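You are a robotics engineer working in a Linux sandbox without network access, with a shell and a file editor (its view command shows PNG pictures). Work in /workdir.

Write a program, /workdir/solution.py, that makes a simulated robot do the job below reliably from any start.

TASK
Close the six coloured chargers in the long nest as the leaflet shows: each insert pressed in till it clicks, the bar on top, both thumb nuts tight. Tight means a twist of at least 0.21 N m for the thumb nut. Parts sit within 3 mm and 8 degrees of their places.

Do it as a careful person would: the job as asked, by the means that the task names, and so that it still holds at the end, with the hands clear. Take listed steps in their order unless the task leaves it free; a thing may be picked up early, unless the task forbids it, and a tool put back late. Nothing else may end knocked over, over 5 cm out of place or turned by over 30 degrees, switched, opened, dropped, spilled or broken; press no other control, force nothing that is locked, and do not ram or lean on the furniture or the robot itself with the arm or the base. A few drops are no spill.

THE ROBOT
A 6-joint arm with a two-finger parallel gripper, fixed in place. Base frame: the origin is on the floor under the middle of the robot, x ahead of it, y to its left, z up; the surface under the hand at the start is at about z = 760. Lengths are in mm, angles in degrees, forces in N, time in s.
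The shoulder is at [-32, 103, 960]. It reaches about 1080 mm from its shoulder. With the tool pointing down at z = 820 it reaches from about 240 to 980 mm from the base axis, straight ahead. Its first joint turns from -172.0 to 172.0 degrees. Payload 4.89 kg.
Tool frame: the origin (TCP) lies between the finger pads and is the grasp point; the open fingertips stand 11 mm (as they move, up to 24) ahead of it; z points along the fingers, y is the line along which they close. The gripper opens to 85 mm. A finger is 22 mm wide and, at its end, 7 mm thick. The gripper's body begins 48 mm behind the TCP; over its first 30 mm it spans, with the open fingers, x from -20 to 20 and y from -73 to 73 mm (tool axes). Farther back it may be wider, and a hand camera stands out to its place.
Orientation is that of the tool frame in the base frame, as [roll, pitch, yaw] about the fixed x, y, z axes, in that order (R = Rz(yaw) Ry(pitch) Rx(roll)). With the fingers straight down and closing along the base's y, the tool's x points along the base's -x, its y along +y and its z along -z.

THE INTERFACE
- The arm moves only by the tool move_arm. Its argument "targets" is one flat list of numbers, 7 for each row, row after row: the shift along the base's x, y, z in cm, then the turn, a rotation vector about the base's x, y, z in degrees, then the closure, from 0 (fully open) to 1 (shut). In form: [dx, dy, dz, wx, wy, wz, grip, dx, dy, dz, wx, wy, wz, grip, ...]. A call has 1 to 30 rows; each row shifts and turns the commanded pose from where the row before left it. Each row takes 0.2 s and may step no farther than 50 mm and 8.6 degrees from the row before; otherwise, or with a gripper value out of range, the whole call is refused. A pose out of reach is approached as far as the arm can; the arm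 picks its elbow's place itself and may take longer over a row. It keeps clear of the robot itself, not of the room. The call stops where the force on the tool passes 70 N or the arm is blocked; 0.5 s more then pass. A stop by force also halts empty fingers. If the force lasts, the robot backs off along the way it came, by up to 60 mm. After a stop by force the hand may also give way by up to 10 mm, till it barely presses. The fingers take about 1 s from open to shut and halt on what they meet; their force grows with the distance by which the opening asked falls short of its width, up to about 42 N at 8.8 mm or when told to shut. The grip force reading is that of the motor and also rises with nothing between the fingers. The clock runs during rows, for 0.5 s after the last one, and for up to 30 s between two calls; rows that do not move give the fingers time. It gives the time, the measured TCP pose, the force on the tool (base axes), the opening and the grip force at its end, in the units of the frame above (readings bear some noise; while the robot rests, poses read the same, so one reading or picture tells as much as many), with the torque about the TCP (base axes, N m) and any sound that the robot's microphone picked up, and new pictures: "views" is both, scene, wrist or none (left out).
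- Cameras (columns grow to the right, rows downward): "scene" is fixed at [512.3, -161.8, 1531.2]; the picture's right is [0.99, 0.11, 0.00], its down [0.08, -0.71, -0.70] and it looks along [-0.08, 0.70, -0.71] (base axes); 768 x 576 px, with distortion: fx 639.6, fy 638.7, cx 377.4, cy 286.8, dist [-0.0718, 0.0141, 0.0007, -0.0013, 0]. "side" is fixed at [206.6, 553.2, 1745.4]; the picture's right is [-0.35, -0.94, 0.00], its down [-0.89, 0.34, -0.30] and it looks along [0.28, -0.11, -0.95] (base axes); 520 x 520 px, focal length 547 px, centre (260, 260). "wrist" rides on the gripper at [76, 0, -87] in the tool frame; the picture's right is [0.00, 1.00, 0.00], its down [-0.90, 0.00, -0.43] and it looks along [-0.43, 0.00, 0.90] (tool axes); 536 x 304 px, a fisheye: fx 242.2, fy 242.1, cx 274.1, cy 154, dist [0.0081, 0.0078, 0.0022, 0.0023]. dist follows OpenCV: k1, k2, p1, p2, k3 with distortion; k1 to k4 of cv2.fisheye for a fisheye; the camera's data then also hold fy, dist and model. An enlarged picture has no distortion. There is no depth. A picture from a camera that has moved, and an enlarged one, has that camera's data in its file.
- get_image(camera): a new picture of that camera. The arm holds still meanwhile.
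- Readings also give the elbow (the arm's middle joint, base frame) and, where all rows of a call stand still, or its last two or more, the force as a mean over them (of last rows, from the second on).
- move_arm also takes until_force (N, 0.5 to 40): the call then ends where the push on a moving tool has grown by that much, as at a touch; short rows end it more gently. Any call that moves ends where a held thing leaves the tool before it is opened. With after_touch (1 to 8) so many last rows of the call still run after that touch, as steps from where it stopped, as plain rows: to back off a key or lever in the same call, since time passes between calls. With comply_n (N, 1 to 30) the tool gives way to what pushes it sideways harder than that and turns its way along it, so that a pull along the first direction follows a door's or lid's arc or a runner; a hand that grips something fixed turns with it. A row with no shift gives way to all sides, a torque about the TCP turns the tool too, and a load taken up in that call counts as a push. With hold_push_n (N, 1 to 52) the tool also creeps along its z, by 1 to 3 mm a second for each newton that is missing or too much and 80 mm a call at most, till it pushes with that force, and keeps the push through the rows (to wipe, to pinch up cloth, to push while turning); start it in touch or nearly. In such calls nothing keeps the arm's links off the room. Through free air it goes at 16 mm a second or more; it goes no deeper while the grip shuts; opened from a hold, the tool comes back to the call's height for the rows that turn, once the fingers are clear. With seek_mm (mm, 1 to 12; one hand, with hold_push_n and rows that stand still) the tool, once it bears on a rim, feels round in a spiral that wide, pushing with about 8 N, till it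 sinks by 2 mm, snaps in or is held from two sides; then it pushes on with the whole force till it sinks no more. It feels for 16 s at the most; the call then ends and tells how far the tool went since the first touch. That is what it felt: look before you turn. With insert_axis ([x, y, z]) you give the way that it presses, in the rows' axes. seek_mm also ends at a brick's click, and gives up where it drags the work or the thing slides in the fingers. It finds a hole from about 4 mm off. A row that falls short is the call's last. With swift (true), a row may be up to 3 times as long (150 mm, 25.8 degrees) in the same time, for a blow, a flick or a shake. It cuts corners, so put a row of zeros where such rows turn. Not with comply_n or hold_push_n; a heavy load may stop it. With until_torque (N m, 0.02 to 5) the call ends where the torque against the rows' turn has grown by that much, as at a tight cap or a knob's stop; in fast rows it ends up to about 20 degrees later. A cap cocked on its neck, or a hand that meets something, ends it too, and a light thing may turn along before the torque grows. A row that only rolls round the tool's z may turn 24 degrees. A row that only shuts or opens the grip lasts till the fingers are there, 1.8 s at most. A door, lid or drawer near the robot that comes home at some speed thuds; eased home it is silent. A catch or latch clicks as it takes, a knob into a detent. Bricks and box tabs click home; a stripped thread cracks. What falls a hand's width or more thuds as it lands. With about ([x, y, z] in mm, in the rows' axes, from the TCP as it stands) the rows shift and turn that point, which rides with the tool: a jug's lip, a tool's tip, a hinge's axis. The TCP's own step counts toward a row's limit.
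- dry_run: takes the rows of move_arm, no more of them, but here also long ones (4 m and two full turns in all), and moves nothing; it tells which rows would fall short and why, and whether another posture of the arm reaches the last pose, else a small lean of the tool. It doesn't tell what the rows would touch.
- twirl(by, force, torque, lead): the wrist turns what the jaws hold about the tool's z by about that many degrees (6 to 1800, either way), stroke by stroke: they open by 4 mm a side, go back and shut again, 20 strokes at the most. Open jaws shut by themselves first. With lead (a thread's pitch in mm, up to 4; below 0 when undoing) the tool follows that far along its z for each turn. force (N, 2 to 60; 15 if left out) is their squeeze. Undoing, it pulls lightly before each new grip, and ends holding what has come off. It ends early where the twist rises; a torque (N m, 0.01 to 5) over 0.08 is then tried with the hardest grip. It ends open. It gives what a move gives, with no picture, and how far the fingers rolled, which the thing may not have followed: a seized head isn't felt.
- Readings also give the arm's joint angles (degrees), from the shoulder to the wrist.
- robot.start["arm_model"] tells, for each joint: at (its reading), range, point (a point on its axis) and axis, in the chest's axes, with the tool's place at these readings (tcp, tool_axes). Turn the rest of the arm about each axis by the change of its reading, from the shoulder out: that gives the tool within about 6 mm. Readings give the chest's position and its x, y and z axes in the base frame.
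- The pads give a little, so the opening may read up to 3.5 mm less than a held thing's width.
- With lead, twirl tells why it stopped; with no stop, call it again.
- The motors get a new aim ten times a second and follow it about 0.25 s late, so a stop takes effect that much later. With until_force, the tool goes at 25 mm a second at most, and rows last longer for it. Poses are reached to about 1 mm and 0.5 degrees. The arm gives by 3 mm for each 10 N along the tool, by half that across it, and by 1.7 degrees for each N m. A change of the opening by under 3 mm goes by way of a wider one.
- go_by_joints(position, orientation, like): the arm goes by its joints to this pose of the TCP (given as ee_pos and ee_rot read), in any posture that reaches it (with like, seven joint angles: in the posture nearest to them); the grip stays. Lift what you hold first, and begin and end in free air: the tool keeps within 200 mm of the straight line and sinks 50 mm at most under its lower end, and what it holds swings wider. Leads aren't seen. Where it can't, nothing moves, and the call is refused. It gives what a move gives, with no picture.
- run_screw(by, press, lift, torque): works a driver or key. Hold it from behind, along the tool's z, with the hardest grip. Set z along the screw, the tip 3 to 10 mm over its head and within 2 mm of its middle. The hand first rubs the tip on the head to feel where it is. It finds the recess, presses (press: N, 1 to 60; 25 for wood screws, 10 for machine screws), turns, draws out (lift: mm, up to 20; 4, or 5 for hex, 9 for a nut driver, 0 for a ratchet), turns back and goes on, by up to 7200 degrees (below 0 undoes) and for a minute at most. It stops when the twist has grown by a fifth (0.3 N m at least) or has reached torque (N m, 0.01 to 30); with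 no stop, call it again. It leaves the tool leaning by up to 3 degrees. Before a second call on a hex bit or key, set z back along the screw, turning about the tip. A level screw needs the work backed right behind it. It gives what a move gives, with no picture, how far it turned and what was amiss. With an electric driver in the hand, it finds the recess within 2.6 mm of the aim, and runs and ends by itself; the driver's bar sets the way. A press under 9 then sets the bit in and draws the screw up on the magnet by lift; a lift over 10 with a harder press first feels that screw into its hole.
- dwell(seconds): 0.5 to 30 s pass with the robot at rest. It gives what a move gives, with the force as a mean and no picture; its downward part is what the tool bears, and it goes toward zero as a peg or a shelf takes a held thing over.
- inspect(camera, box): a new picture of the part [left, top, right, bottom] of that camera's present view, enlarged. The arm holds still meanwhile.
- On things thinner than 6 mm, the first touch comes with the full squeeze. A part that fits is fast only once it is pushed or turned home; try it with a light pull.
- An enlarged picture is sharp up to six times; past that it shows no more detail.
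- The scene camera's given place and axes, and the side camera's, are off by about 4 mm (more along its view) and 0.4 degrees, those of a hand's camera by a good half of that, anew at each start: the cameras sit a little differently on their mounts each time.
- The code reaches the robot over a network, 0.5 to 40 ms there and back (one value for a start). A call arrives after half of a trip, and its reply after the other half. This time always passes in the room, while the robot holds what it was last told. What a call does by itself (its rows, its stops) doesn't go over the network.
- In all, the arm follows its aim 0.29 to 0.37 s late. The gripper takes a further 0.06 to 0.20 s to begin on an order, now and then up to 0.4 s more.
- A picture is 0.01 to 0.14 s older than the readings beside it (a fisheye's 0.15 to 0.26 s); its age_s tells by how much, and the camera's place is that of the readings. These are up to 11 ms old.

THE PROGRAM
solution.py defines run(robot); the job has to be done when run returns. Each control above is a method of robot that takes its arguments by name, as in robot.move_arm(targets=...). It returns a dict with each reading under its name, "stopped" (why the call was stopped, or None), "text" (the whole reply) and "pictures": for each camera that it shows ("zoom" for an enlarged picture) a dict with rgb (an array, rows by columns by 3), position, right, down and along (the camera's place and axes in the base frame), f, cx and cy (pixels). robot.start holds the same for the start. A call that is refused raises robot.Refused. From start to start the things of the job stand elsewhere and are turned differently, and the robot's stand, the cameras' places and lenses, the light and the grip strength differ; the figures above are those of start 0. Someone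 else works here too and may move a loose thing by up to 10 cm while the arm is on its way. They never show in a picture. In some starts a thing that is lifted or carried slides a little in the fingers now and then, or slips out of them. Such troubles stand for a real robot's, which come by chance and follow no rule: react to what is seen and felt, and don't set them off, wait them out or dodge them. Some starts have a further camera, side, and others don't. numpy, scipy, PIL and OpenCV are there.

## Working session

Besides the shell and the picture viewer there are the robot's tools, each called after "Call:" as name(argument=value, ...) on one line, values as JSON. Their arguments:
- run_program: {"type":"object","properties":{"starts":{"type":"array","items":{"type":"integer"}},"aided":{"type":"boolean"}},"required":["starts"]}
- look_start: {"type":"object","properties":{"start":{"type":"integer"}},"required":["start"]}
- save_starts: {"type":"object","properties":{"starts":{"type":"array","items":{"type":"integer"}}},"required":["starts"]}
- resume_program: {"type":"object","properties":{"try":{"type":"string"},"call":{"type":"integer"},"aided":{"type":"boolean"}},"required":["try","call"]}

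Start 0 reads:
time: 0.0
ee_pos: [343.4, 433.6, 1076.6]
ee_rot: [180.0, 0.0, 180.0]
contact_force: [0.1, -0.8, -0.4]
moment: [-0.02, -0.02, -0.03]
width: 85.1
finger_force: 0.0
joint angles: [41.8, 1.9, 0.0, 97.8, 99.7, 90.0, 41.8]
elbow: [66.3, 15.0, 1387.6]
chest position: [0.0, -0.0, 960.2]
chest axes: [[1.0, 0.0, 0.0], [0.0, 1.0, 0.0], [0.0, 0.0, 1.0]]
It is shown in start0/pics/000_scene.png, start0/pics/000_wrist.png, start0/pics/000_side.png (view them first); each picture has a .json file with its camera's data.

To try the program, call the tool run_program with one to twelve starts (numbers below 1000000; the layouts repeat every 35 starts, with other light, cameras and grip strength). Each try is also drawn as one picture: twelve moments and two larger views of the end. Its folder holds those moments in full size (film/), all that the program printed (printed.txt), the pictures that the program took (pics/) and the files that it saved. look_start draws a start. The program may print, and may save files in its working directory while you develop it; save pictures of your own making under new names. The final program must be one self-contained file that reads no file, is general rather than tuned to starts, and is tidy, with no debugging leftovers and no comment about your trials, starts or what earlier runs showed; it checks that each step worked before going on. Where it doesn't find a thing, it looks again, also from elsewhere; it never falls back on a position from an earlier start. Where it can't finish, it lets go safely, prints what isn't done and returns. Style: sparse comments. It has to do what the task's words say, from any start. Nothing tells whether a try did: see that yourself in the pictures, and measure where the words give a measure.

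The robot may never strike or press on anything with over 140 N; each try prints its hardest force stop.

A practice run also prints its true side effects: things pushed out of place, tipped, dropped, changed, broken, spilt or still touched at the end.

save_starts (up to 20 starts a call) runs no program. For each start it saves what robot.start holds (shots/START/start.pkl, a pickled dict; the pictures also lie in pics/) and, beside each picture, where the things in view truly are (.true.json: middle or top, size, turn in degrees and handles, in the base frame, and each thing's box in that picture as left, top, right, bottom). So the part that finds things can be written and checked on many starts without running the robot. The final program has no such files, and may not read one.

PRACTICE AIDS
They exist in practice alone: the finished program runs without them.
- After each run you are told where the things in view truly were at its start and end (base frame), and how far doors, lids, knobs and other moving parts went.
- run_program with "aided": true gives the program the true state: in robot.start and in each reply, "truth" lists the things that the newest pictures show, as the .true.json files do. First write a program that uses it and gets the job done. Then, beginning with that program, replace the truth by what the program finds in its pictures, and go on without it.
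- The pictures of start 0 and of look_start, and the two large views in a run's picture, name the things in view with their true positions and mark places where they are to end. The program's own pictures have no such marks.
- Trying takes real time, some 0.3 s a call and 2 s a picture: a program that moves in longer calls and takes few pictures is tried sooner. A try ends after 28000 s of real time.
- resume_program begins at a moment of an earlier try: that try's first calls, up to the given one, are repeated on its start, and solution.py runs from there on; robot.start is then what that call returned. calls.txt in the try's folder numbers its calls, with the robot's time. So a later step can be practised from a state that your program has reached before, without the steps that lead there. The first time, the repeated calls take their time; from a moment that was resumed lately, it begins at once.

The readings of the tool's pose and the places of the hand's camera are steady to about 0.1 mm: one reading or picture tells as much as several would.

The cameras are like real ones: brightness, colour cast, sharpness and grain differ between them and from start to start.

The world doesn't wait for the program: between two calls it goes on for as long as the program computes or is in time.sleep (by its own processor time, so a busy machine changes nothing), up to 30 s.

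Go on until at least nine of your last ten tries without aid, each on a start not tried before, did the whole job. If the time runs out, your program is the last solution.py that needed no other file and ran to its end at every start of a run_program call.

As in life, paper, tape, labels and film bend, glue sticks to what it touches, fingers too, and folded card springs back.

```bash
cd /workdir; ls -laR . | head -50; for f in start0/pics/*.json; do echo $f; cat $f; echo; done; nproc; free -g; python3 -c "import cv2, scipy, numpy; print(cv2.__version__, scipy.__version__, numpy.__version__)"
```

```text
.:
total 16
drwxr-xr-x  4 agent agent 4096 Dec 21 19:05 .
drwxr-xr-x 22 root  root  4096 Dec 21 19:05 ..
drwxr-xr-x  2 agent agent 4096 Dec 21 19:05 pics
drwxr-xr-x  3 agent agent 4096 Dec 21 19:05 start0

./pics:
total 8
drwxr-xr-x 2 agent agent 4096 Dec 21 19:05 .
drwxr-xr-x 4 agent agent 4096 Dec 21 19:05 ..

./start0:
total 12
drwxr-xr-x 3 agent agent 4096 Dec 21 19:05 .
drwxr-xr-x 4 agent agent 4096 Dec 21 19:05 ..
drwxr-xr-x 2 agent agent 4096 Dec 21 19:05 pics

./start0/pics:
total 1308
drwxr-xr-x 2 agent agent   4096 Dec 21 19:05 .
drwxr-xr-x 3 agent agent   4096 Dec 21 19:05 ..
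-rw-r--r-- 1 agent agent    275 Jan  1  1970 000_scene.json
-rw-r--r-- 1 agent agent 626289 Jan  1  1970 000_scene.png
-rw-r--r-- 1 agent agent    196 Jan  1  1970 000_side.json
-rw-r--r-- 1 agent agent 427428 Jan  1  1970 000_side.png
-rw-r--r-- 1 agent agent    269 Jan  1  1970 000_wrist.json
-rw-r--r-- 1 agent agent 258169 Jan  1  1970 000_wrist.png
start0/pics/000_scene.json
{"position": [512.3, -161.8, 1531.2], "right": [0.9942, 0.1072, 0.0], "down": [0.0762, -0.7067, -0.7034], "along": [-0.0754, 0.6993, -0.7108], "f": 639.6, "cx": 377.4, "cy": 286.8, "fy": 638.7, "dist": [-0.0718, 0.0141, 0.0007, -0.0013, 0], "model": "radial", "age_s": 0.081}
start0/pics/000_side.json
{"position": [206.6, 553.2, 1745.4], "right": [-0.3536, -0.9354, 0.0], "down": [-0.8922, 0.3373, -0.3004], "along": [0.281, -0.1062, -0.9538], "f": 547.4, "cx": 260.0, "cy": 260.0, "age_s": 0.067}
start0/pics/000_wrist.json
{"position": [267.9, 433.2, 1163.0], "right": [0.0016, 1.0, -0.0003], "down": [0.9025, -0.0013, 0.4307], "along": [0.4307, -0.001, -0.9025], "f": 242.2, "cx": 274.1, "cy": 154.0, "fy": 242.1, "dist": [0.0081, 0.0078, 0.0022, 0.0023], "model": "fisheye", "age_s": 0.246}
2
               total        used        free      shared  buff/cache   available
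Mem:               3           0           3           0           0           3
Swap:              0           0           0
4.12.0 1.16.1 2.3.5
```

View /workdir/start0/pics/000_scene.png

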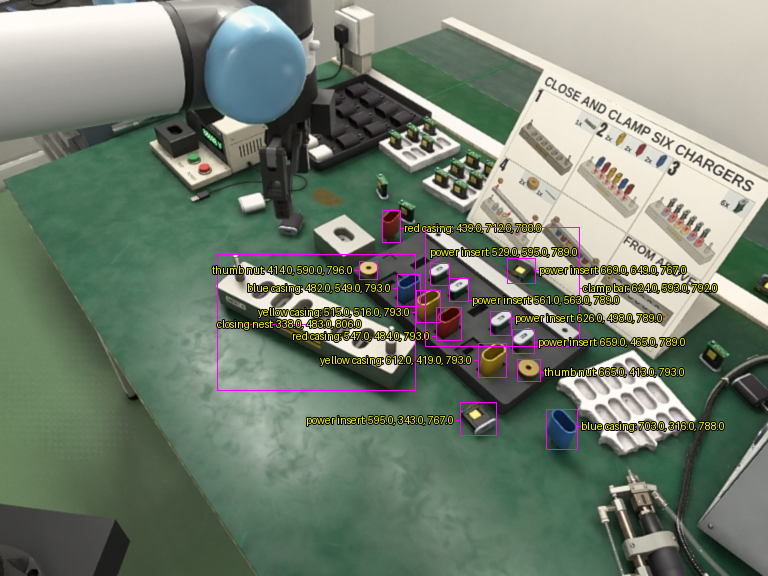

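View /workdir/start0/pics/000_wrist.png

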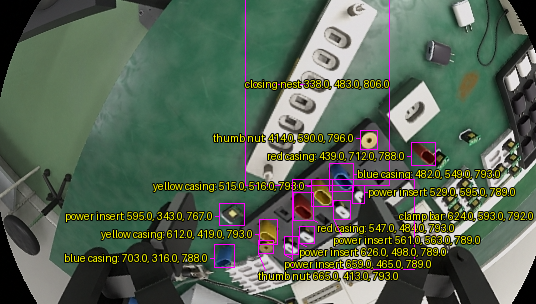

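View /workdir/start0/pics/000_side.png

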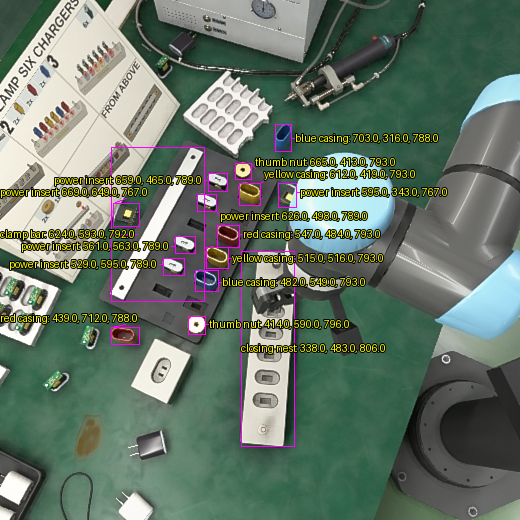

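Call:
save_starts(starts=[0,1,2,3,4,5,6,7,8,9,10,11,12,13,14,15,16,17,18,19])

```text
shots/0: start.pkl, pics/000_scene.true.json, pics/000_wrist.true.json, pics/000_side.true.json
shots/1: start.pkl, pics/000_scene.true.json, pics/000_wrist.true.json, pics/000_side.true.json
shots/2: start.pkl, pics/000_scene.true.json, pics/000_wrist.true.json, pics/000_side.true.json
shots/3: start.pkl, pics/000_scene.true.json, pics/000_wrist.true.json, pics/000_side.true.json
shots/4: start.pkl, pics/000_scene.true.json, pics/000_wrist.true.json, pics/000_side.true.json
shots/5: start.pkl, pics/000_scene.true.json, pics/000_wrist.true.json, pics/000_side.true.json
shots/6: start.pkl, pics/000_scene.true.json, pics/000_wrist.true.json, pics/000_side.true.json
shots/7: start.pkl, pics/000_scene.true.json, pics/000_wrist.true.json, pics/000_side.true.json
shots/8: start.pkl, pics/000_scene.true.json, pics/000_wrist.true.json, pics/000_side.true.json
shots/9: start.pkl, pics/000_scene.true.json, pics/000_wrist.true.json, pics/000_side.true.json
shots/10: start.pkl, pics/000_scene.true.json, pics/000_wrist.true.json, pics/000_side.true.json
shots/11: start.pkl, pics/000_scene.true.json, pics/000_wrist.true.json, pics/000_side.true.json
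shots/12: start.pkl, pics/000_scene.true.json, pics/000_wrist.true.json, pics/000_side.true.json
shots/13: start.pkl, pics/000_scene.true.json, pics/000_wrist.true.json, pics/000_side.true.json
shots/14: start.pkl, pics/000_scene.true.json, pics/000_wrist.true.json, pics/000_side.true.json
shots/15: start.pkl, pics/000_scene.true.json, pics/000_wrist.true.json, pics/000_side.true.json
shots/16: start.pkl, pics/000_scene.true.json, pics/000_wrist.true.json, pics/000_side.true.json
shots/17: start.pkl, pics/000_scene.true.json, pics/000_wrist.true.json, pics/000_side.true.json
shots/18: start.pkl, pics/000_scene.true.json, pics/000_wrist.true.json, pics/000_side.true.json
shots/19: start.pkl, pics/000_scene.true.json, pics/000_wrist.true.json, pics/000_side.true.json
```

```bash
cd /workdir; cat > solution.py <<'EOF'
import numpy as np
def run(robot):
    print({k:v for k,v in robot.start.items() if k!='pictures'})
    for box in ([460,50,768,340],[500,80,640,185],[570,110,700,230],[630,150,768,270],[460,150,600,255],[540,190,660,300],[600,220,730,340],[200,240,430,400],[340,210,590,420]):
        r=robot.inspect(camera='scene',box=box)
        print(r['text'])
        print({k:(v if k!='rgb' else v.shape) for k,v in r['pictures']['zoom'].items()})
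EOF
```

```text
(no output)
```

Call:
run_program(starts=[0], aided=true)

```text
start 0: the program ran to its end; ended at 0 s after 9 calls; force stops 0; side effects: none; picture: runs/002_start0/film.png
truly, at the start (base frame, mm): closing nest middle [338.0, 483.0, 806.0], turned -26.0 degrees; blue casing middle [703.0, 316.0, 788.0], turned 126.0 degrees; red casing middle [439.0, 712.0, 788.0], turned -119.0 degrees; yellow casing middle [515.0, 516.0, 793.0], turned 45.0 degrees; yellow casing middle [612.0, 419.0, 793.0], turned 45.0 degrees; blue casing middle [482.0, 549.0, 793.0], turned 45.0 degrees; red casing middle [547.0, 484.0, 793.0], turned 45.0 degrees; clamp bar middle [624.0, 593.0, 792.0], turned -45.0 degrees; power insert middle [669.0, 649.0, 767.0], turned 144.0 degrees; power insert middle [529.0, 595.0, 789.0], turned 45.0 degrees; power insert middle [561.0, 563.0, 789.0], turned 45.0 degrees; power insert middle [595.0, 343.0, 767.0], turned 38.0 degrees; power insert middle [626.0, 498.0, 789.0], turned 45.0 degrees; power insert middle [659.0, 465.0, 789.0], turned 45.0 degrees; thumb nut middle [414.0, 590.0, 796.0], turned 100.0 degrees; thumb nut middle [665.0, 413.0, 793.0], turned -45.0 degrees
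truly, at the end (base frame, mm): closing nest middle [338.0, 483.0, 806.0], turned -26.0 degrees; blue casing middle [703.0, 316.0, 788.0], turned 126.0 degrees; red casing middle [439.0, 712.0, 788.0], turned -119.0 degrees; yellow casing middle [515.0, 516.0, 793.0], turned 45.0 degrees; yellow casing middle [612.0, 419.0, 793.0], turned 45.0 degrees; blue casing middle [482.0, 549.0, 793.0], turned 45.0 degrees; red casing middle [547.0, 484.0, 793.0], turned 45.0 degrees; clamp bar middle [624.0, 593.0, 792.0], turned -45.0 degrees; power insert middle [669.0, 649.0, 767.0], turned 144.0 degrees; power insert middle [529.0, 595.0, 789.0], turned 45.0 degrees; power insert middle [561.0, 563.0, 789.0], turned 45.0 degrees; power insert middle [595.0, 343.0, 767.0], turned 38.0 degrees; power insert middle [626.0, 498.0, 789.0], turned 45.0 degrees; power insert middle [659.0, 465.0, 789.0], turned 45.0 degrees; thumb nut middle [414.0, 590.0, 796.0], turned 100.0 degrees; thumb nut middle [665.0, 413.0, 793.0], turned -45.0 degrees
93, -0.7108]), 'f': 1223.0, 'cx': -20.5, 'cy': 471.4, 'age_s': 0.094, 'rgb': (576, 768, 3)}
5.28 times; it has an f, cx and cy of its own
{'position': array([ 512.3, -161.8, 1531.2]), 'right': array([0.9942, 0.1072, 0.    ]), 'down': array([ 0.0762, -0.7067, -0.7034]), 'along': array([-0.0754,  0.6993, -0.7108]), 'f': 3374.4, 'cx': -649.4, 'cy': 1116.5, 'age_s': 0.101, 'rgb': (576, 768, 3)}
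4.63 times; it has an f, cx and cy of its own
{'position': array([ 512.3, -161.8, 1531.2]), 'right': array([0.9942, 0.1072, 0.    ]), 'down': array([ 0.0762, -0.7067, -0.7034]), 'along': array([-0.0754,  0.6993, -0.7108]), 'f': 2961.9, 'cx': -832.7, 'cy': 841.7, 'age_s': 0.084, 'rgb': (576, 768, 3)}
4.62 times; it has an f, cx and cy of its own
{'position': array([ 512.3, -161.8, 1531.2]), 'right': array([0.9942, 0.1072, 0.    ]), 'down': array([ 0.0762, -0.7067, -0.7034]), 'along': array([-0.0754,  0.6993, -0.7108]), 'f': 2957.8, 'cx': -1138.8, 'cy': 654.9, 'age_s': 0.101, 'rgb': (576, 768, 3)}
5.37 times; it has an f, cx and cy of its own
{'position': array([ 512.3, -161.8, 1531.2]), 'right': array([0.9942, 0.1072, 0.    ]), 'down': array([ 0.0762, -0.7067, -0.7034]), 'along': array([-0.0754,  0.6993, -0.7108]), 'f': 3436.6, 'cx': -445.1, 'cy': 746.7, 'age_s': 0.075, 'rgb': (576, 768, 3)}
5.14 times; it has an f, cx and cy of its own
{'position': array([ 512.3, -161.8, 1531.2]), 'right': array([0.9942, 0.1072, 0.    ]), 'down': array([ 0.0762, -0.7067, -0.7034]), 'along': array([-0.0754,  0.6993, -0.7108]), 'f': 3289.0, 'cx': -776.3, 'cy': 507.4, 'age_s': 0.081, 'rgb': (576, 768, 3)}
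4.68 times; it has an f, cx and cy of its own
{'position': array([ 512.3, -161.8, 1531.2]), 'right': array([0.9942, 0.1072, 0.    ]), 'down': array([ 0.0762, -0.7067, -0.7034]), 'along': array([-0.0754,  0.6993, -0.7108]), 'f': 2992.9, 'cx': -987.9, 'cy': 321.5, 'age_s': 0.098, 'rgb': (576, 768, 3)}
3.32 times; it has an f, cx and cy of its own
{'position': array([ 512.3, -161.8, 1531.2]), 'right': array([0.9942, 0.1072, 0.    ]), 'down': array([ 0.0762, -0.7067, -0.7034]), 'along': array([-0.0754,  0.6993, -0.7108]), 'f': 2124.2, 'cx': 592.7, 'cy': 176.8, 'age_s': 0.095, 'rgb': (576, 768, 3)}
2.71 times; it has an f, cx and cy of its own
{'position': array([ 512.3, -161.8, 1531.2]), 'right': array([0.9942, 0.1072, 0.    ]), 'down': array([ 0.0762, -0.7067, -0.7034]), 'along': array([-0.0754,  0.6993, -0.7108]), 'f': 1732.9, 'cx': 143.2, 'cy': 210.5, 'age_s': 0.102, 'rgb': (576, 768, 3)}
```

```bash
cd /workdir; ls -R runs/002_start0; head -c 5000 runs/002_start0/printed.txt; cat shots/0/pics/000_scene.true.json
```

```text
runs/002_start0:
calls.txt
film
film.png
pics
printed.txt
solution.py

runs/002_start0/film:
00_0s.png
01_0s.png
02_0s.png
03_0s.png
04_0s.png
05_0s.png
06_0s.png
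07_0s.png
08_0s.png
09_0s.png
10_0s.png
11_0s.png

runs/002_start0/pics:
000_scene.json
000_scene.png
000_side.json
000_side.png
000_wrist.json
000_wrist.png
001_zoom.json
001_zoom.png
002_zoom.json
002_zoom.png
003_zoom.json
003_zoom.png
004_zoom.json
004_zoom.png
005_zoom.json
005_zoom.png
006_zoom.json
006_zoom.png
007_zoom.json
007_zoom.png
008_zoom.json
008_zoom.png
009_zoom.json
009_zoom.png
{'stopped': None, 'text': 'time: 0.0\nee_pos: [343.4, 433.6, 1076.6]\nee_rot: [180.0, 0.0, 180.0]\ncontact_force: [0.1, -0.8, -0.4]\nmoment: [-0.02, -0.02, -0.03]\nwidth: 85.1\nfinger_force: 0.0\njoint angles: [41.8, 1.9, 0.0, 97.8, 99.7, 90.0, 41.8]\nelbow: [66.3, 15.0, 1387.6]\nchest position: [0.0, -0.0, 960.2]\nchest axes: [[1.0, 0.0, 0.0], [0.0, 1.0, 0.0], [0.0, 0.0, 1.0]]', 'time': 0.0, 'ee_pos': [343.4, 433.6, 1076.6], 'ee_rot': [180.0, 0.0, 180.0], 'contact_force': [0.1, -0.8, -0.4], 'moment': [-0.02, -0.02, -0.03], 'width': 85.1, 'finger_force': 0.0, 'joint angles': [41.8, 1.9, 0.0, 97.8, 99.7, 90.0, 41.8], 'elbow': [66.3, 15.0, 1387.6], 'chest position': [0.0, -0.0, 960.2], 'chest axes': [[1.0, 0.0, 0.0], [0.0, 1.0, 0.0], [0.0, 0.0, 1.0]], 'truth': [{'name': 'closing nest', 'centre': [338.0, 483.0, 806.0], 'size': [330.0, 70.0, 93.0], 'yaw': -26.0, 'tilt': 0, 'foot_top_z': [760.0, 853.0]}, {'name': 'blue casing', 'centre': [703.0, 316.0, 788.0], 'size': [37.0, 20.0, 57.0], 'yaw': 126.0, 'tilt': 0, 'foot_top_z': [760.0, 817.0]}, {'name': 'red casing', 'centre': [439.0, 712.0, 788.0], 'size': [37.0, 20.0, 57.0], 'yaw': -119.0, 'tilt': 0, 'foot_top_z': [760.0, 817.0]}, {'name': 'yellow casing', 'centre': [515.0, 516.0, 793.0], 'size': [37.0, 20.0, 57.0], 'yaw': 45.0, 'tilt': 0, 'foot_top_z': [765.0, 822.0]}, {'name': 'yellow casing', 'centre': [612.0, 419.0, 793.0], 'size':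 [37.0, 20.0, 57.0], 'yaw': 45.0, 'tilt': 0, 'foot_top_z': [765.0, 822.0]}, {'name': 'blue casing', 'centre': [482.0, 549.0, 793.0], 'size': [37.0, 20.0, 57.0], 'yaw': 45.0, 'tilt': 0, 'foot_top_z': [765.0, 822.0]}, {'name': 'red casing', 'centre': [547.0, 484.0, 793.0], 'size': [37.0, 20.0, 57.0], 'yaw': 45.0, 'tilt': 0, 'foot_top_z': [765.0, 822.0]}, {'name': 'clamp bar', 'centre': [624.0, 593.0, 792.0], 'size': [320.0, 26.0, 12.0], 'yaw': -45.0, 'tilt': 0, 'foot_top_z': [786.0, 798.0]}, {'name': 'power insert', 'centre': [669.0, 649.0, 767.0], 'size': [38.0, 16.0, 40.0], 'yaw': 144.0, 'tilt': 87, 'foot_top_z': [758.0, 777.0]}, {'name': 'power insert', 'centre': [529.0, 595.0, 789.0], 'size': [38.0, 16.0, 40.0], 'yaw': 45.0, 'tilt': 0, 'foot_top_z': [769.0, 809.0]}, {'name': 'power insert', 'centre': [561.0, 563.0, 789.0], 'size': [38.0, 16.0, 40.0], 'yaw': 45.0, 'tilt': 0, 'foot_top_z': [769.0, 809.0]}, {'name': 'power insert', 'centre': [595.0, 343.0, 767.0], 'size': [38.0, 16.0, 40.0], 'yaw': 38.0, 'tilt': 87, 'foot_top_z': [758.0, 777.0]}, {'name': 'power insert', 'centre': [626.0, 498.0, 789.0], 'size': [38.0, 16.0, 40.0], 'yaw': 45.0, 'tilt': 0, 'foot_top_z': [769.0, 809.0]}, {'name': 'power insert', 'centre': [659.0, 465.0, 789.0], 'size': [38.0, 16.0, 40.0], 'yaw': 45.0, 'tilt': 0, 'foot_top_z': [769.0, 809.0]}, {'name': 'thumb nut', 'centre': [414.0, 590.0, 796.0], 'size': [30.0, 30.0, 16.0], 'yaw': 100.0, 'tilt': 0, 'foot_top_z': [788.0, 804.0]}, {'name': 'thumb nut', 'centre': [665.0, 413.0, 793.0], 'size': [30.0, 30.0, 16.0], 'yaw': -45.0, 'tilt': 0, 'foot_top_z': [785.0, 801.0]}], 'arm_model': {'at': [41.82, 1.87, 0.0, 97.82, 99.7, 90.0, 41.82], 'range': [[-170.0, 170.0], [-95.0, 112.0], [0.0, 0.0], [2.0, 164.0], [-66.0, 273.0], [-170.0, 170.0], [-175.0, 175.0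]], 'point': [[60.0, 0.0, 0.0], [-32.0, 102.8, 0.0], [-32.0, 102.8, 0.0], [65.7, 14.5, 424.8], [353.7, 272.1, 358.7], [269.0, 366.8, 358.7], [343.5, 433.5, 258.7]], 'axis': [[0.0, 0.0, 1.0], [-0.6668, 0.7453, 0.0], [0.0, 0.0, 0.0], [-0.6668, 0.7453, 0.0], [0.6668, -0.7453, 0.0], [-0.7453, -0.6668, 0.0], [0.0, 0.0, -1.0]], 'slides': [False, False, False, False, False, False, False], 'tcp': [343.5, 433.5, 116.7], 'tool_axes': [[-1.0, 0.0, 0.0], [0.0, 1.0, 0.0], [0.0, 0.0, -1.0]]}}
1.91 times; it has an f, cx and cy of its own
{'position': array([ 512.3, -161.8, 1531.2]), 'right': array([0.9942, 0.1072, 0.    ]), 'down': array([ 0.0762, -0.7067, -0.7034]), 'along': array([-0.0754,  0.6993, -0.7108]), 'f': 1223.0, 'cx': -20.5, 'cy': 471.4, 'age_s': 0.094, 'rgb': (576, 768, 3)}
5.28 times; it has an f, cx and cy of its own
{'position': array([ 512.3, -161.8, 1531.2]), 'right': array([0.9942, 0.1072, 0.    ]), 'down': array([ 0.0762, -0.7067, -0.7034]), 'along': array([-0.0754,  0.6993, -0.7108]), 'f': 3374.4, 'cx': -649.4, 'cy': 1116.5, 'age_s': 0.101, 'rgb': (576, 768, 3)}
4.63 times; it has an f, cx and cy of its own
{'position': array([ 512.3, -161.8, 1531.2]), 'right': array([0.9942, 0.1072, 0.    ]), 'down': array([ 0.0762, -0.7067, -0.7034]), 'along': array([-0.0754,  0.6993, -0.7108]), 'f': 2961.9, 'cx': -832.7, 'cy': 841.7, 'age_s': 0.084, 'rgb': (576, 768, 3)}
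4.62 times; it has an f, cx and cy of its own
{'position': array([ 512.3, -161.8, 1531.2]), 'right': array([0.9942, 0.1072, 0.    ]), 'down': array([ 0.0762, -0.7067, -0.7034]), 'along': array([-0.0754,  0.6993, -0.7108]), 'f': 2957.8, 'cx': -1138.8, 'cy': 654.9, 'age_s': 0.101, 'rgb': (576, 768, 3)}
5.37 times; it has an f, cx and cy of its own
{'position': array([ 512.3, -161.8, 1531.2]), 'right': ar{"time_s": 0.0, "things": [{"name": "closing nest", "centre": [338.0, 483.0, 806.0], "size": [330.0, 70.0, 93.0], "yaw": -26.0, "tilt": 0, "foot_top_z": [760.0, 853.0], "box": [217, 254, 415, 390]}, {"name": "blue casing", "centre": [703.0, 316.0, 788.0], "size": [37.0, 20.0, 57.0], "yaw": 126.0, "tilt": 0, "foot_top_z": [760.0, 817.0], "box": [546, 409, 577, 449]}, {"name": "red casing", "centre": [439.0, 712.0, 788.0], "size": [37.0, 20.0, 57.0], "yaw": -119.0, "tilt": 0, "foot_top_z": [760.0, 817.0], "box": [382, 210, 400, 242]}, {"name": "yellow casing", "centre": [515.0, 516.0, 793.0], "size": [37.0, 20.0, 57.0], "yaw": 45.0, "tilt": 0, "foot_top_z": [765.0, 822.0], "box": [416, 290, 440, 322]}, {"name": "yellow casing", "centre": [612.0, 419.0, 793.0], "size": [37.0, 20.0, 57.0], "yaw": 45.0, "tilt": 0, "foot_top_z": [765.0, 822.0], "box": [478, 343, 506, 377]}, {"name": "blue casing", "centre": [482.0, 549.0, 793.0], "size": [37.0, 20.0, 57.0], "yaw": 45.0, "tilt": 0, "foot_top_z": [765.0, 822.0], "box": [397, 274, 420, 306]}, {"name": "red casing", "centre": [547.0, 484.0, 793.0], "size": [37.0, 20.0, 57.0], "yaw": 45.0, "tilt": 0, "foot_top_z": [765.0, 822.0], "box": [436, 307, 461, 340]}, {"name": "clamp bar", "centre": [624.0, 593.0, 792.0], "size": [320.0, 26.0, 12.0], "yaw": -45.0, "tilt": 0, "foot_top_z": [786.0, 798.0], "box": [425, 227, 579, 346]}, {"name":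 "power insert", "centre": [669.0, 649.0, 767.0], "size": [38.0, 16.0, 40.0], "yaw": 144.0, "tilt": 87, "foot_top_z": [758.0, 777.0], "box": [507, 258, 535, 283]}, {"name": "power insert", "centre": [529.0, 595.0, 789.0], "size": [38.0, 16.0, 40.0], "yaw": 45.0, "tilt": 0, "foot_top_z": [769.0, 809.0], "box": [430, 263, 449, 285]}, {"name": "power insert", "centre": [561.0, 563.0, 789.0], "size": [38.0, 16.0, 40.0], "yaw": 45.0, "tilt": 0, "foot_top_z": [769.0, 809.0], "box": [449, 278, 468, 301]}, {"name": "power insert", "centre": [595.0, 343.0, 767.0], "size": [38.0, 16.0, 40.0], "yaw": 38.0, "tilt": 87, "foot_top_z": [758.0, 777.0], "box": [460, 402, 496, 435]}, {"name": "power insert", "centre": [626.0, 498.0, 789.0], "size": [38.0, 16.0, 40.0], "yaw": 45.0, "tilt": 0, "foot_top_z": [769.0, 809.0], "box": [490, 311, 511, 335]}, {"name": "power insert", "centre": [659.0, 465.0, 789.0], "size": [38.0, 16.0, 40.0], "yaw": 45.0, "tilt": 0, "foot_top_z": [769.0, 809.0], "box": [512, 329, 534, 353]}, {"name": "thumb nut", "centre": [414.0, 590.0, 796.0], "size": [30.0, 30.0, 16.0], "yaw": 100.0, "tilt": 0, "foot_top_z": [788.0, 804.0], "box": [359, 261, 377, 279]}, {"name": "thumb nut", "centre": [665.0, 413.0, 793.0], "size": [30.0, 30.0, 16.0], "yaw": -45.0, "tilt": 0, "foot_top_z": [785.0, 801.0], "box": [517, 359, 540, 381]}]}
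```

View /workdir/runs/002_start0/pics/001_zoom.png

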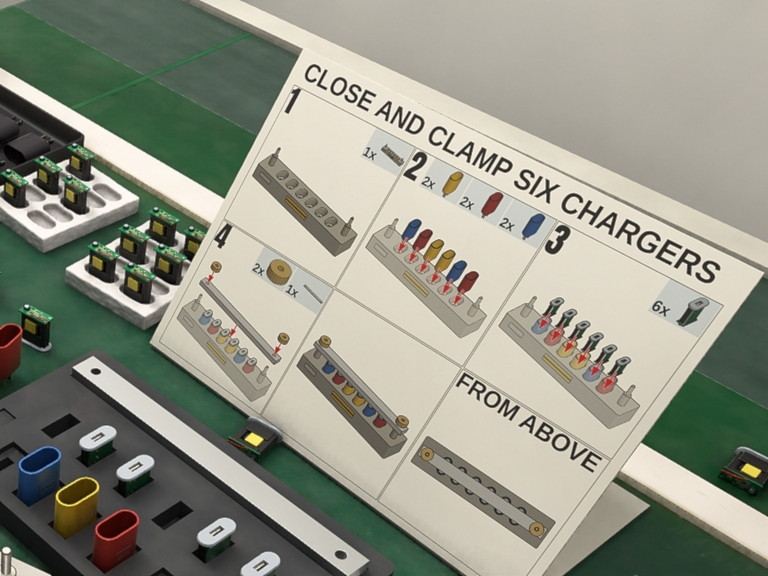

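View /workdir/runs/002_start0/pics/003_zoom.png

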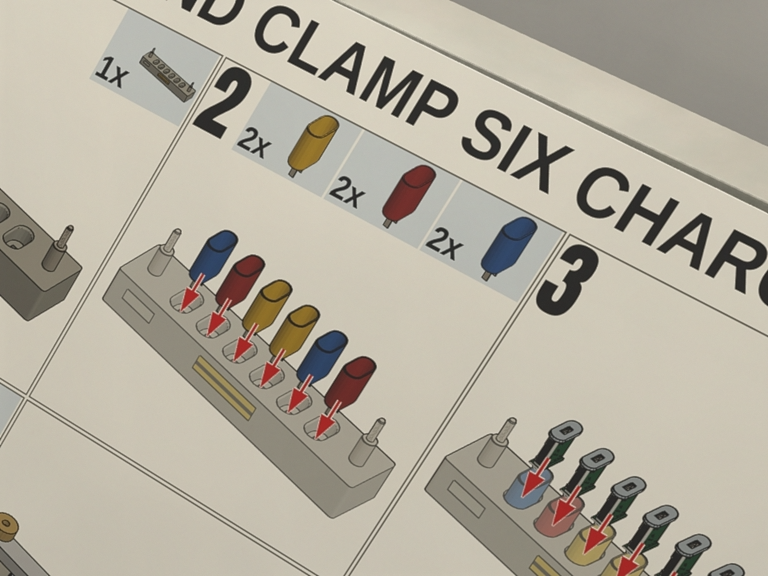

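View /workdir/runs/002_start0/pics/004_zoom.png

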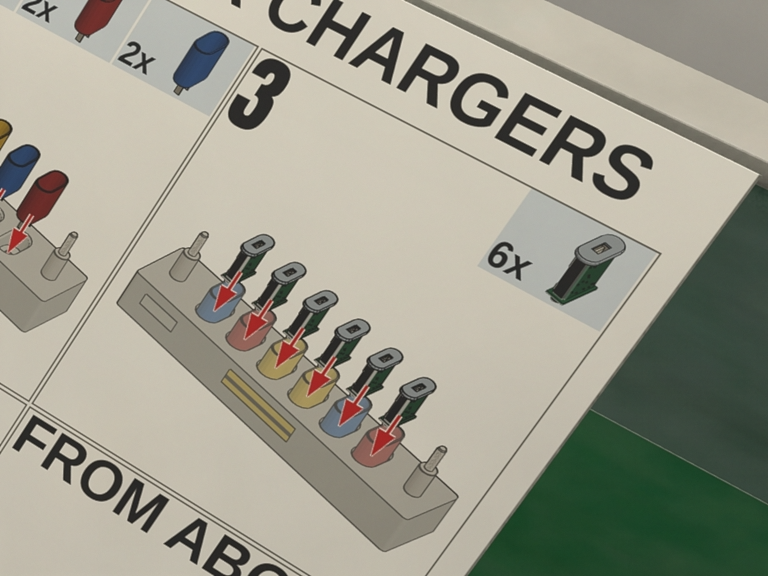

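View /workdir/runs/002_start0/pics/005_zoom.png

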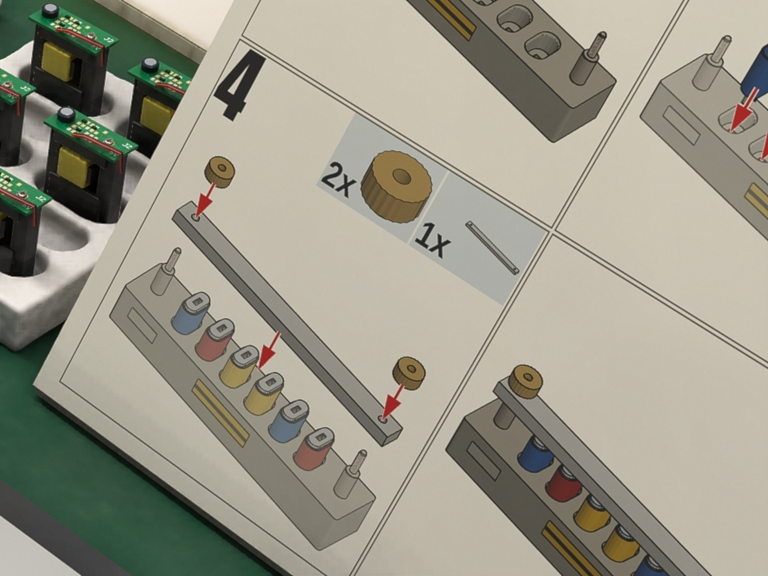

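View /workdir/runs/002_start0/pics/007_zoom.png

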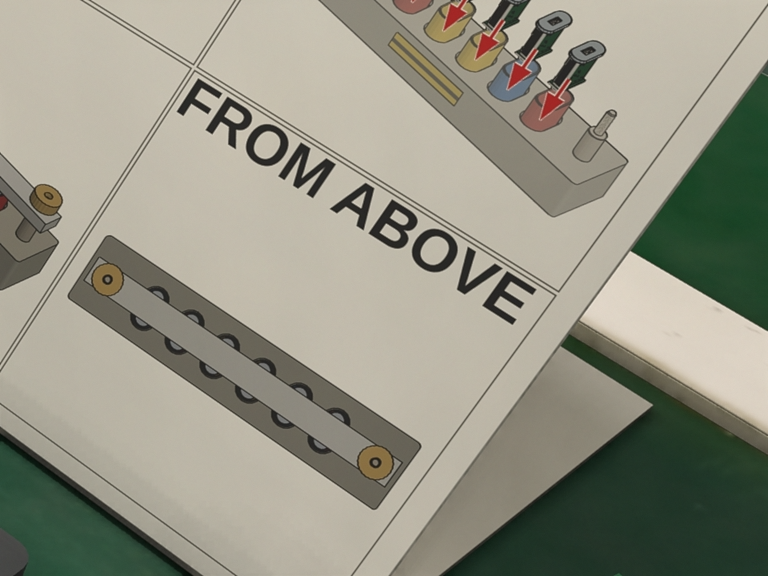

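View /workdir/runs/002_start0/pics/008_zoom.png

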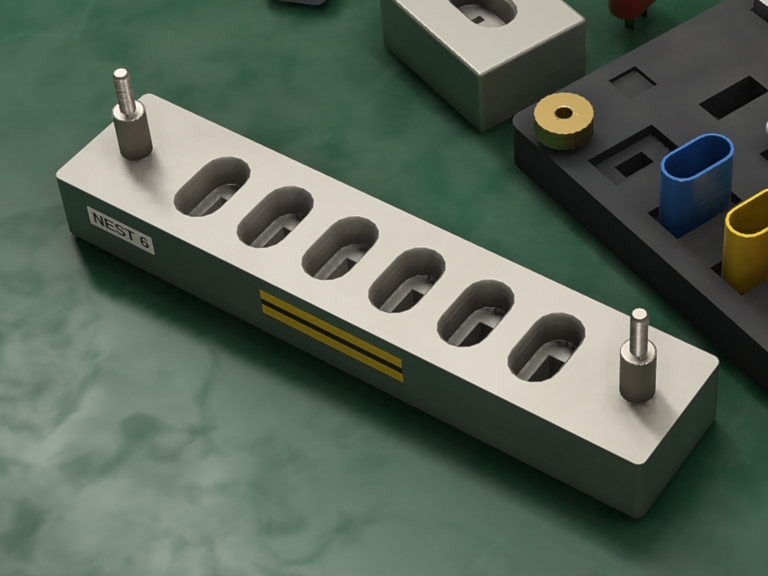

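View /workdir/runs/002_start0/pics/009_zoom.png

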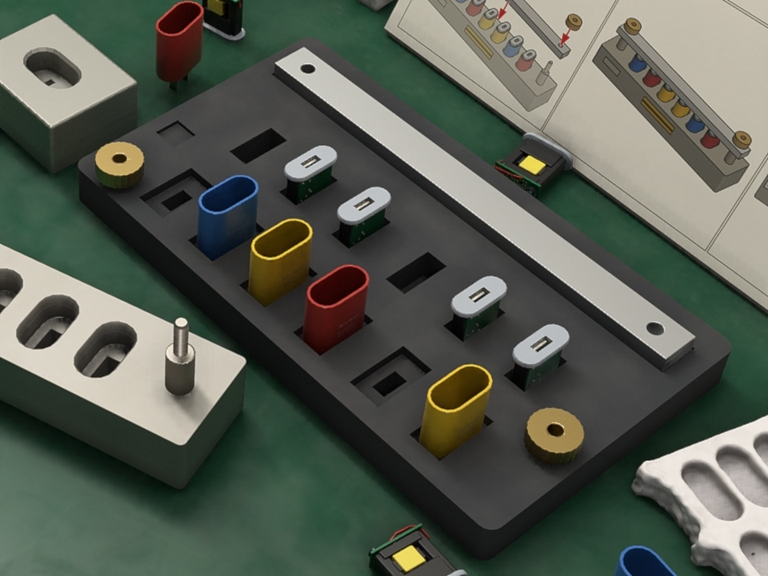

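```bash
cd /workdir; cat > /tmp/m.py <<'EOF'
import pickle, numpy as np, cv2, json
ims=[]
for s in range(20):
    d=pickle.load(open(f'shots/{s}/start.pkl','rb'))
    print('---',s,list(d['pictures'].keys()), d['ee_pos'], d['ee_rot'], d['chest position'], np.round(d['pictures']['scene']['position']), d['pictures']['scene']['rgb'].shape, d['pictures']['scene']['f'],d['pictures']['wrist']['rgb'].shape,d['pictures']['wrist']['f'], d['pictures']['wrist'].get('model'), np.round(np.array(d['pictures']['wrist']['position'])-d['ee_pos']), d['pictures']['wrist']['along'])
    ims.append(d['pictures']['scene']['rgb'][:,:,::-1])
for k in range(5):
    r=[cv2.resize(i,(768,576)) for i in ims[4*k:4*k+4]]
    cv2.imwrite(f'/tmp/m{k}.png',np.vstack([np.hstack(r[:2]),np.hstack(r[2:])]))
EOF
python3 /tmp/m.py; ls shots/1/pics
```

```text
--- 0 ['scene', 'wrist', 'side'] [343.4, 433.6, 1076.6] [180.0, 0.0, 180.0] [0.0, -0.0, 960.2] [ 512. -162. 1531.] (576, 768, 3) 639.6 (304, 536, 3) 242.2 fisheye [-76.  -0.  86.] [ 0.4307 -0.001  -0.9025]
--- 1 ['scene', 'wrist', 'side'] [60.3, 476.0, 1110.5] [-180.0, 0.0, 180.0] [-0.1, -0.2, 959.9] [ 424. -563. 1645.] (576, 768, 3) 731.5 (304, 536, 3) 242.2 fisheye [-76.   0.  86.] [ 4.308e-01 -8.000e-04 -9.024e-01]
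--- 2 ['scene', 'wrist', 'side'] [420.2, 437.5, 1037.1] [-180.0, 0.0, -180.0] [0.1, -0.2, 960.0] [ 768.  -42. 1611.] (576, 768, 3) 657.7 (304, 536, 3) 242.2 fisheye [-76.   0.  86.] [ 4.310e-01  9.000e-04 -9.023e-01]
--- 3 ['scene', 'wrist', 'side'] [427.7, 404.2, 1017.9] [180.0, 0.0, -180.0] [0.1, -0.2, 960.0] [  11.  711. 1598.] (576, 768, 3) 704.0 (304, 536, 3) 242.2 fisheye [-76.  -0.  86.] [ 4.307e-01  6.000e-04 -9.025e-01]
--- 4 ['scene', 'wrist', 'side'] [139.2, 517.8, 1109.6] [180.0, 0.0, 180.0] [0.1, 0.0, 959.9] [ 767. -289. 1799.] (576, 768, 3) 731.5 (304, 536, 3) 242.2 fisheye [-76.   0.  86.] [ 4.290e-01 -4.000e-04 -9.033e-01]
--- 5 ['scene', 'wrist', 'side'] [156.9, 532.7, 1104.2] [-180.0, 0.0, 180.0] [0.1, 0.3, 960.2] [-173.  873. 1359.] (576, 768, 3) 731.5 (304, 536, 3) 242.2 fisheye [-76.   0.  86.] [ 4.305e-01  7.000e-04 -9.026e-01]
--- 6 ['scene', 'wrist', 'side'] [528.8, 205.5, 1071.3] [-180.0, 0.0, -180.0] [0.1, -0.0, 960.0] [ 913. -297. 1548.] (576, 768, 3) 632.5 (304, 536, 3) 242.2 fisheye [-76.  -0.  86.] [ 4.294e-01  4.000e-04 -9.031e-01]
--- 7 ['scene', 'wrist', 'side'] [555.1, 75.1, 1057.1] [180.0, 0.0, -179.9] [-0.1, 0.1, 960.2] [ -41.  577. 1621.] (576, 768, 3) 613.7 (304, 536, 3) 242.2 fisheye [-76.   0.  86.] [ 4.299e-01  6.000e-04 -9.028e-01]
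--- 8 ['scene', 'wrist', 'side'] [379.0, 441.3, 1045.7] [180.0, 0.0, 180.0] [0.1, 0.1, 959.9] [-102.  843. 1482.] (576, 768, 3) 682.0 (304, 536, 3) 242.2 fisheye [-77.  -0.  86.] [ 4.303e-01  7.000e-04 -9.027e-01]
--- 9 ['scene', 'wrist', 'side'] [557.2, -61.1, 1079.1] [180.0, 0.0, -180.0] [-0.0, 0.1, 960.0] [ -54.  586. 1604.] (576, 768, 3) 631.8 (304, 536, 3) 242.2 fisheye [-76.  -0.  86.] [ 0.4289  0.001  -0.9034]
--- 10 ['scene', 'wrist', 'side'] [487.4, 261.7, 1084.5] [180.0, 0.1, -180.0] [0.1, 0.2, 960.1] [ -37.  735. 1900.] (576, 768, 3) 731.5 (304, 536, 3) 242.2 fisheye [-76.  -0.  86.] [ 4.309e-01 -1.000e-04 -9.024e-01]
--- 11 ['scene', 'wrist', 'side'] [194.0, 594.1, 1057.7] [-180.0, 0.0, -180.0] [0.2, -0.2, 960.0] [ 805. -172. 1512.] (576, 768, 3) 625.3 (304, 536, 3) 242.2 fisheye [-76.   0.  86.] [ 4.310e-01 -2.000e-04 -9.024e-01]
--- 12 ['scene', 'wrist', 'side'] [526.0, 193.2, 1065.0] [-180.0, 0.0, 180.0] [0.1, -0.1, 959.9] [ 869. -124. 1505.] (576, 768, 3) 649.7 (304, 536, 3) 242.2 fisheye [-76.  -0.  86.] [ 4.305e-01  4.000e-04 -9.026e-01]
--- 13 ['scene', 'wrist', 'side'] [292.3, 411.8, 1107.0] [-180.0, 0.0, -180.0] [-0.1, -0.0, 960.2] [ -10.  693. 1568.] (576, 768, 3) 657.5 (304, 536, 3) 242.2 fisheye [-76.  -0.  86.] [ 4.304e-01  7.000e-04 -9.026e-01]
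--- 14 ['scene', 'wrist', 'side'] [564.5, 153.6, 1053.2] [180.0, 0.0, -180.0] [0.0, -0.1, 959.9] [-120.  809. 1403.] (576, 768, 3) 692.1 (304, 536, 3) 242.2 fisheye [-74.  -0.  83.] [ 4.322e-01  4.000e-04 -9.018e-01]
--- 15 ['scene', 'wrist', 'side'] [465.0, 405.6, 1051.6] [180.0, 0.0, -180.0] [0.1, 0.1, 960.1] [ 965.  -16. 1426.] (576, 768, 3) 626.3 (304, 536, 3) 242.2 fisheye [-76.   0.  86.] [ 4.307e-01 -1.000e-04 -9.025e-01]
--- 16 ['scene', 'wrist', 'side'] [321.5, 407.1, 1115.4] [-180.0, 0.0, -180.0] [-0.1, -0.2, 959.9] [-129.  632. 1438.] (576, 768, 3) 731.5 (304, 536, 3) 242.2 fisheye [-76.  -0.  86.] [ 4.307e-01  6.000e-04 -9.025e-01]
--- 17 ['scene', 'wrist', 'side'] [610.8, 16.1, 1089.5] [180.0, 0.1, 180.0] [-0.1, 0.0, 960.2] [ -66.  521. 1539.] (576, 768, 3) 657.0 (304, 536, 3) 242.2 fisheye [-75.  -0.  86.] [ 4.314e-01 -3.000e-04 -9.022e-01]
--- 18 ['scene', 'wrist', 'side'] [510.7, 305.6, 1046.8] [-180.0, 0.0, -180.0] [0.1, -0.1, 959.9] [  34.  912. 1349.] (576, 768, 3) 718.9 (304, 536, 3) 242.2 fisheye [-76.  -0.  86.] [ 4.315e-01  4.000e-04 -9.022e-01]
--- 19 ['scene', 'wrist', 'side'] [549.1, 64.1, 1046.7] [-180.0, 0.0, 180.0] [-0.1, 0.1, 960.2] [ -29.  787. 1496.] (576, 768, 3) 659.9 (304, 536, 3) 242.2 fisheye [-76.  -0.  86.] [ 4.296e-01 -4.000e-04 -9.030e-01]
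000_scene.json
000_scene.png
000_scene.true.json
000_side.json
000_side.png
000_side.true.json
000_wrist.json
000_wrist.png
000_wrist.true.json
```

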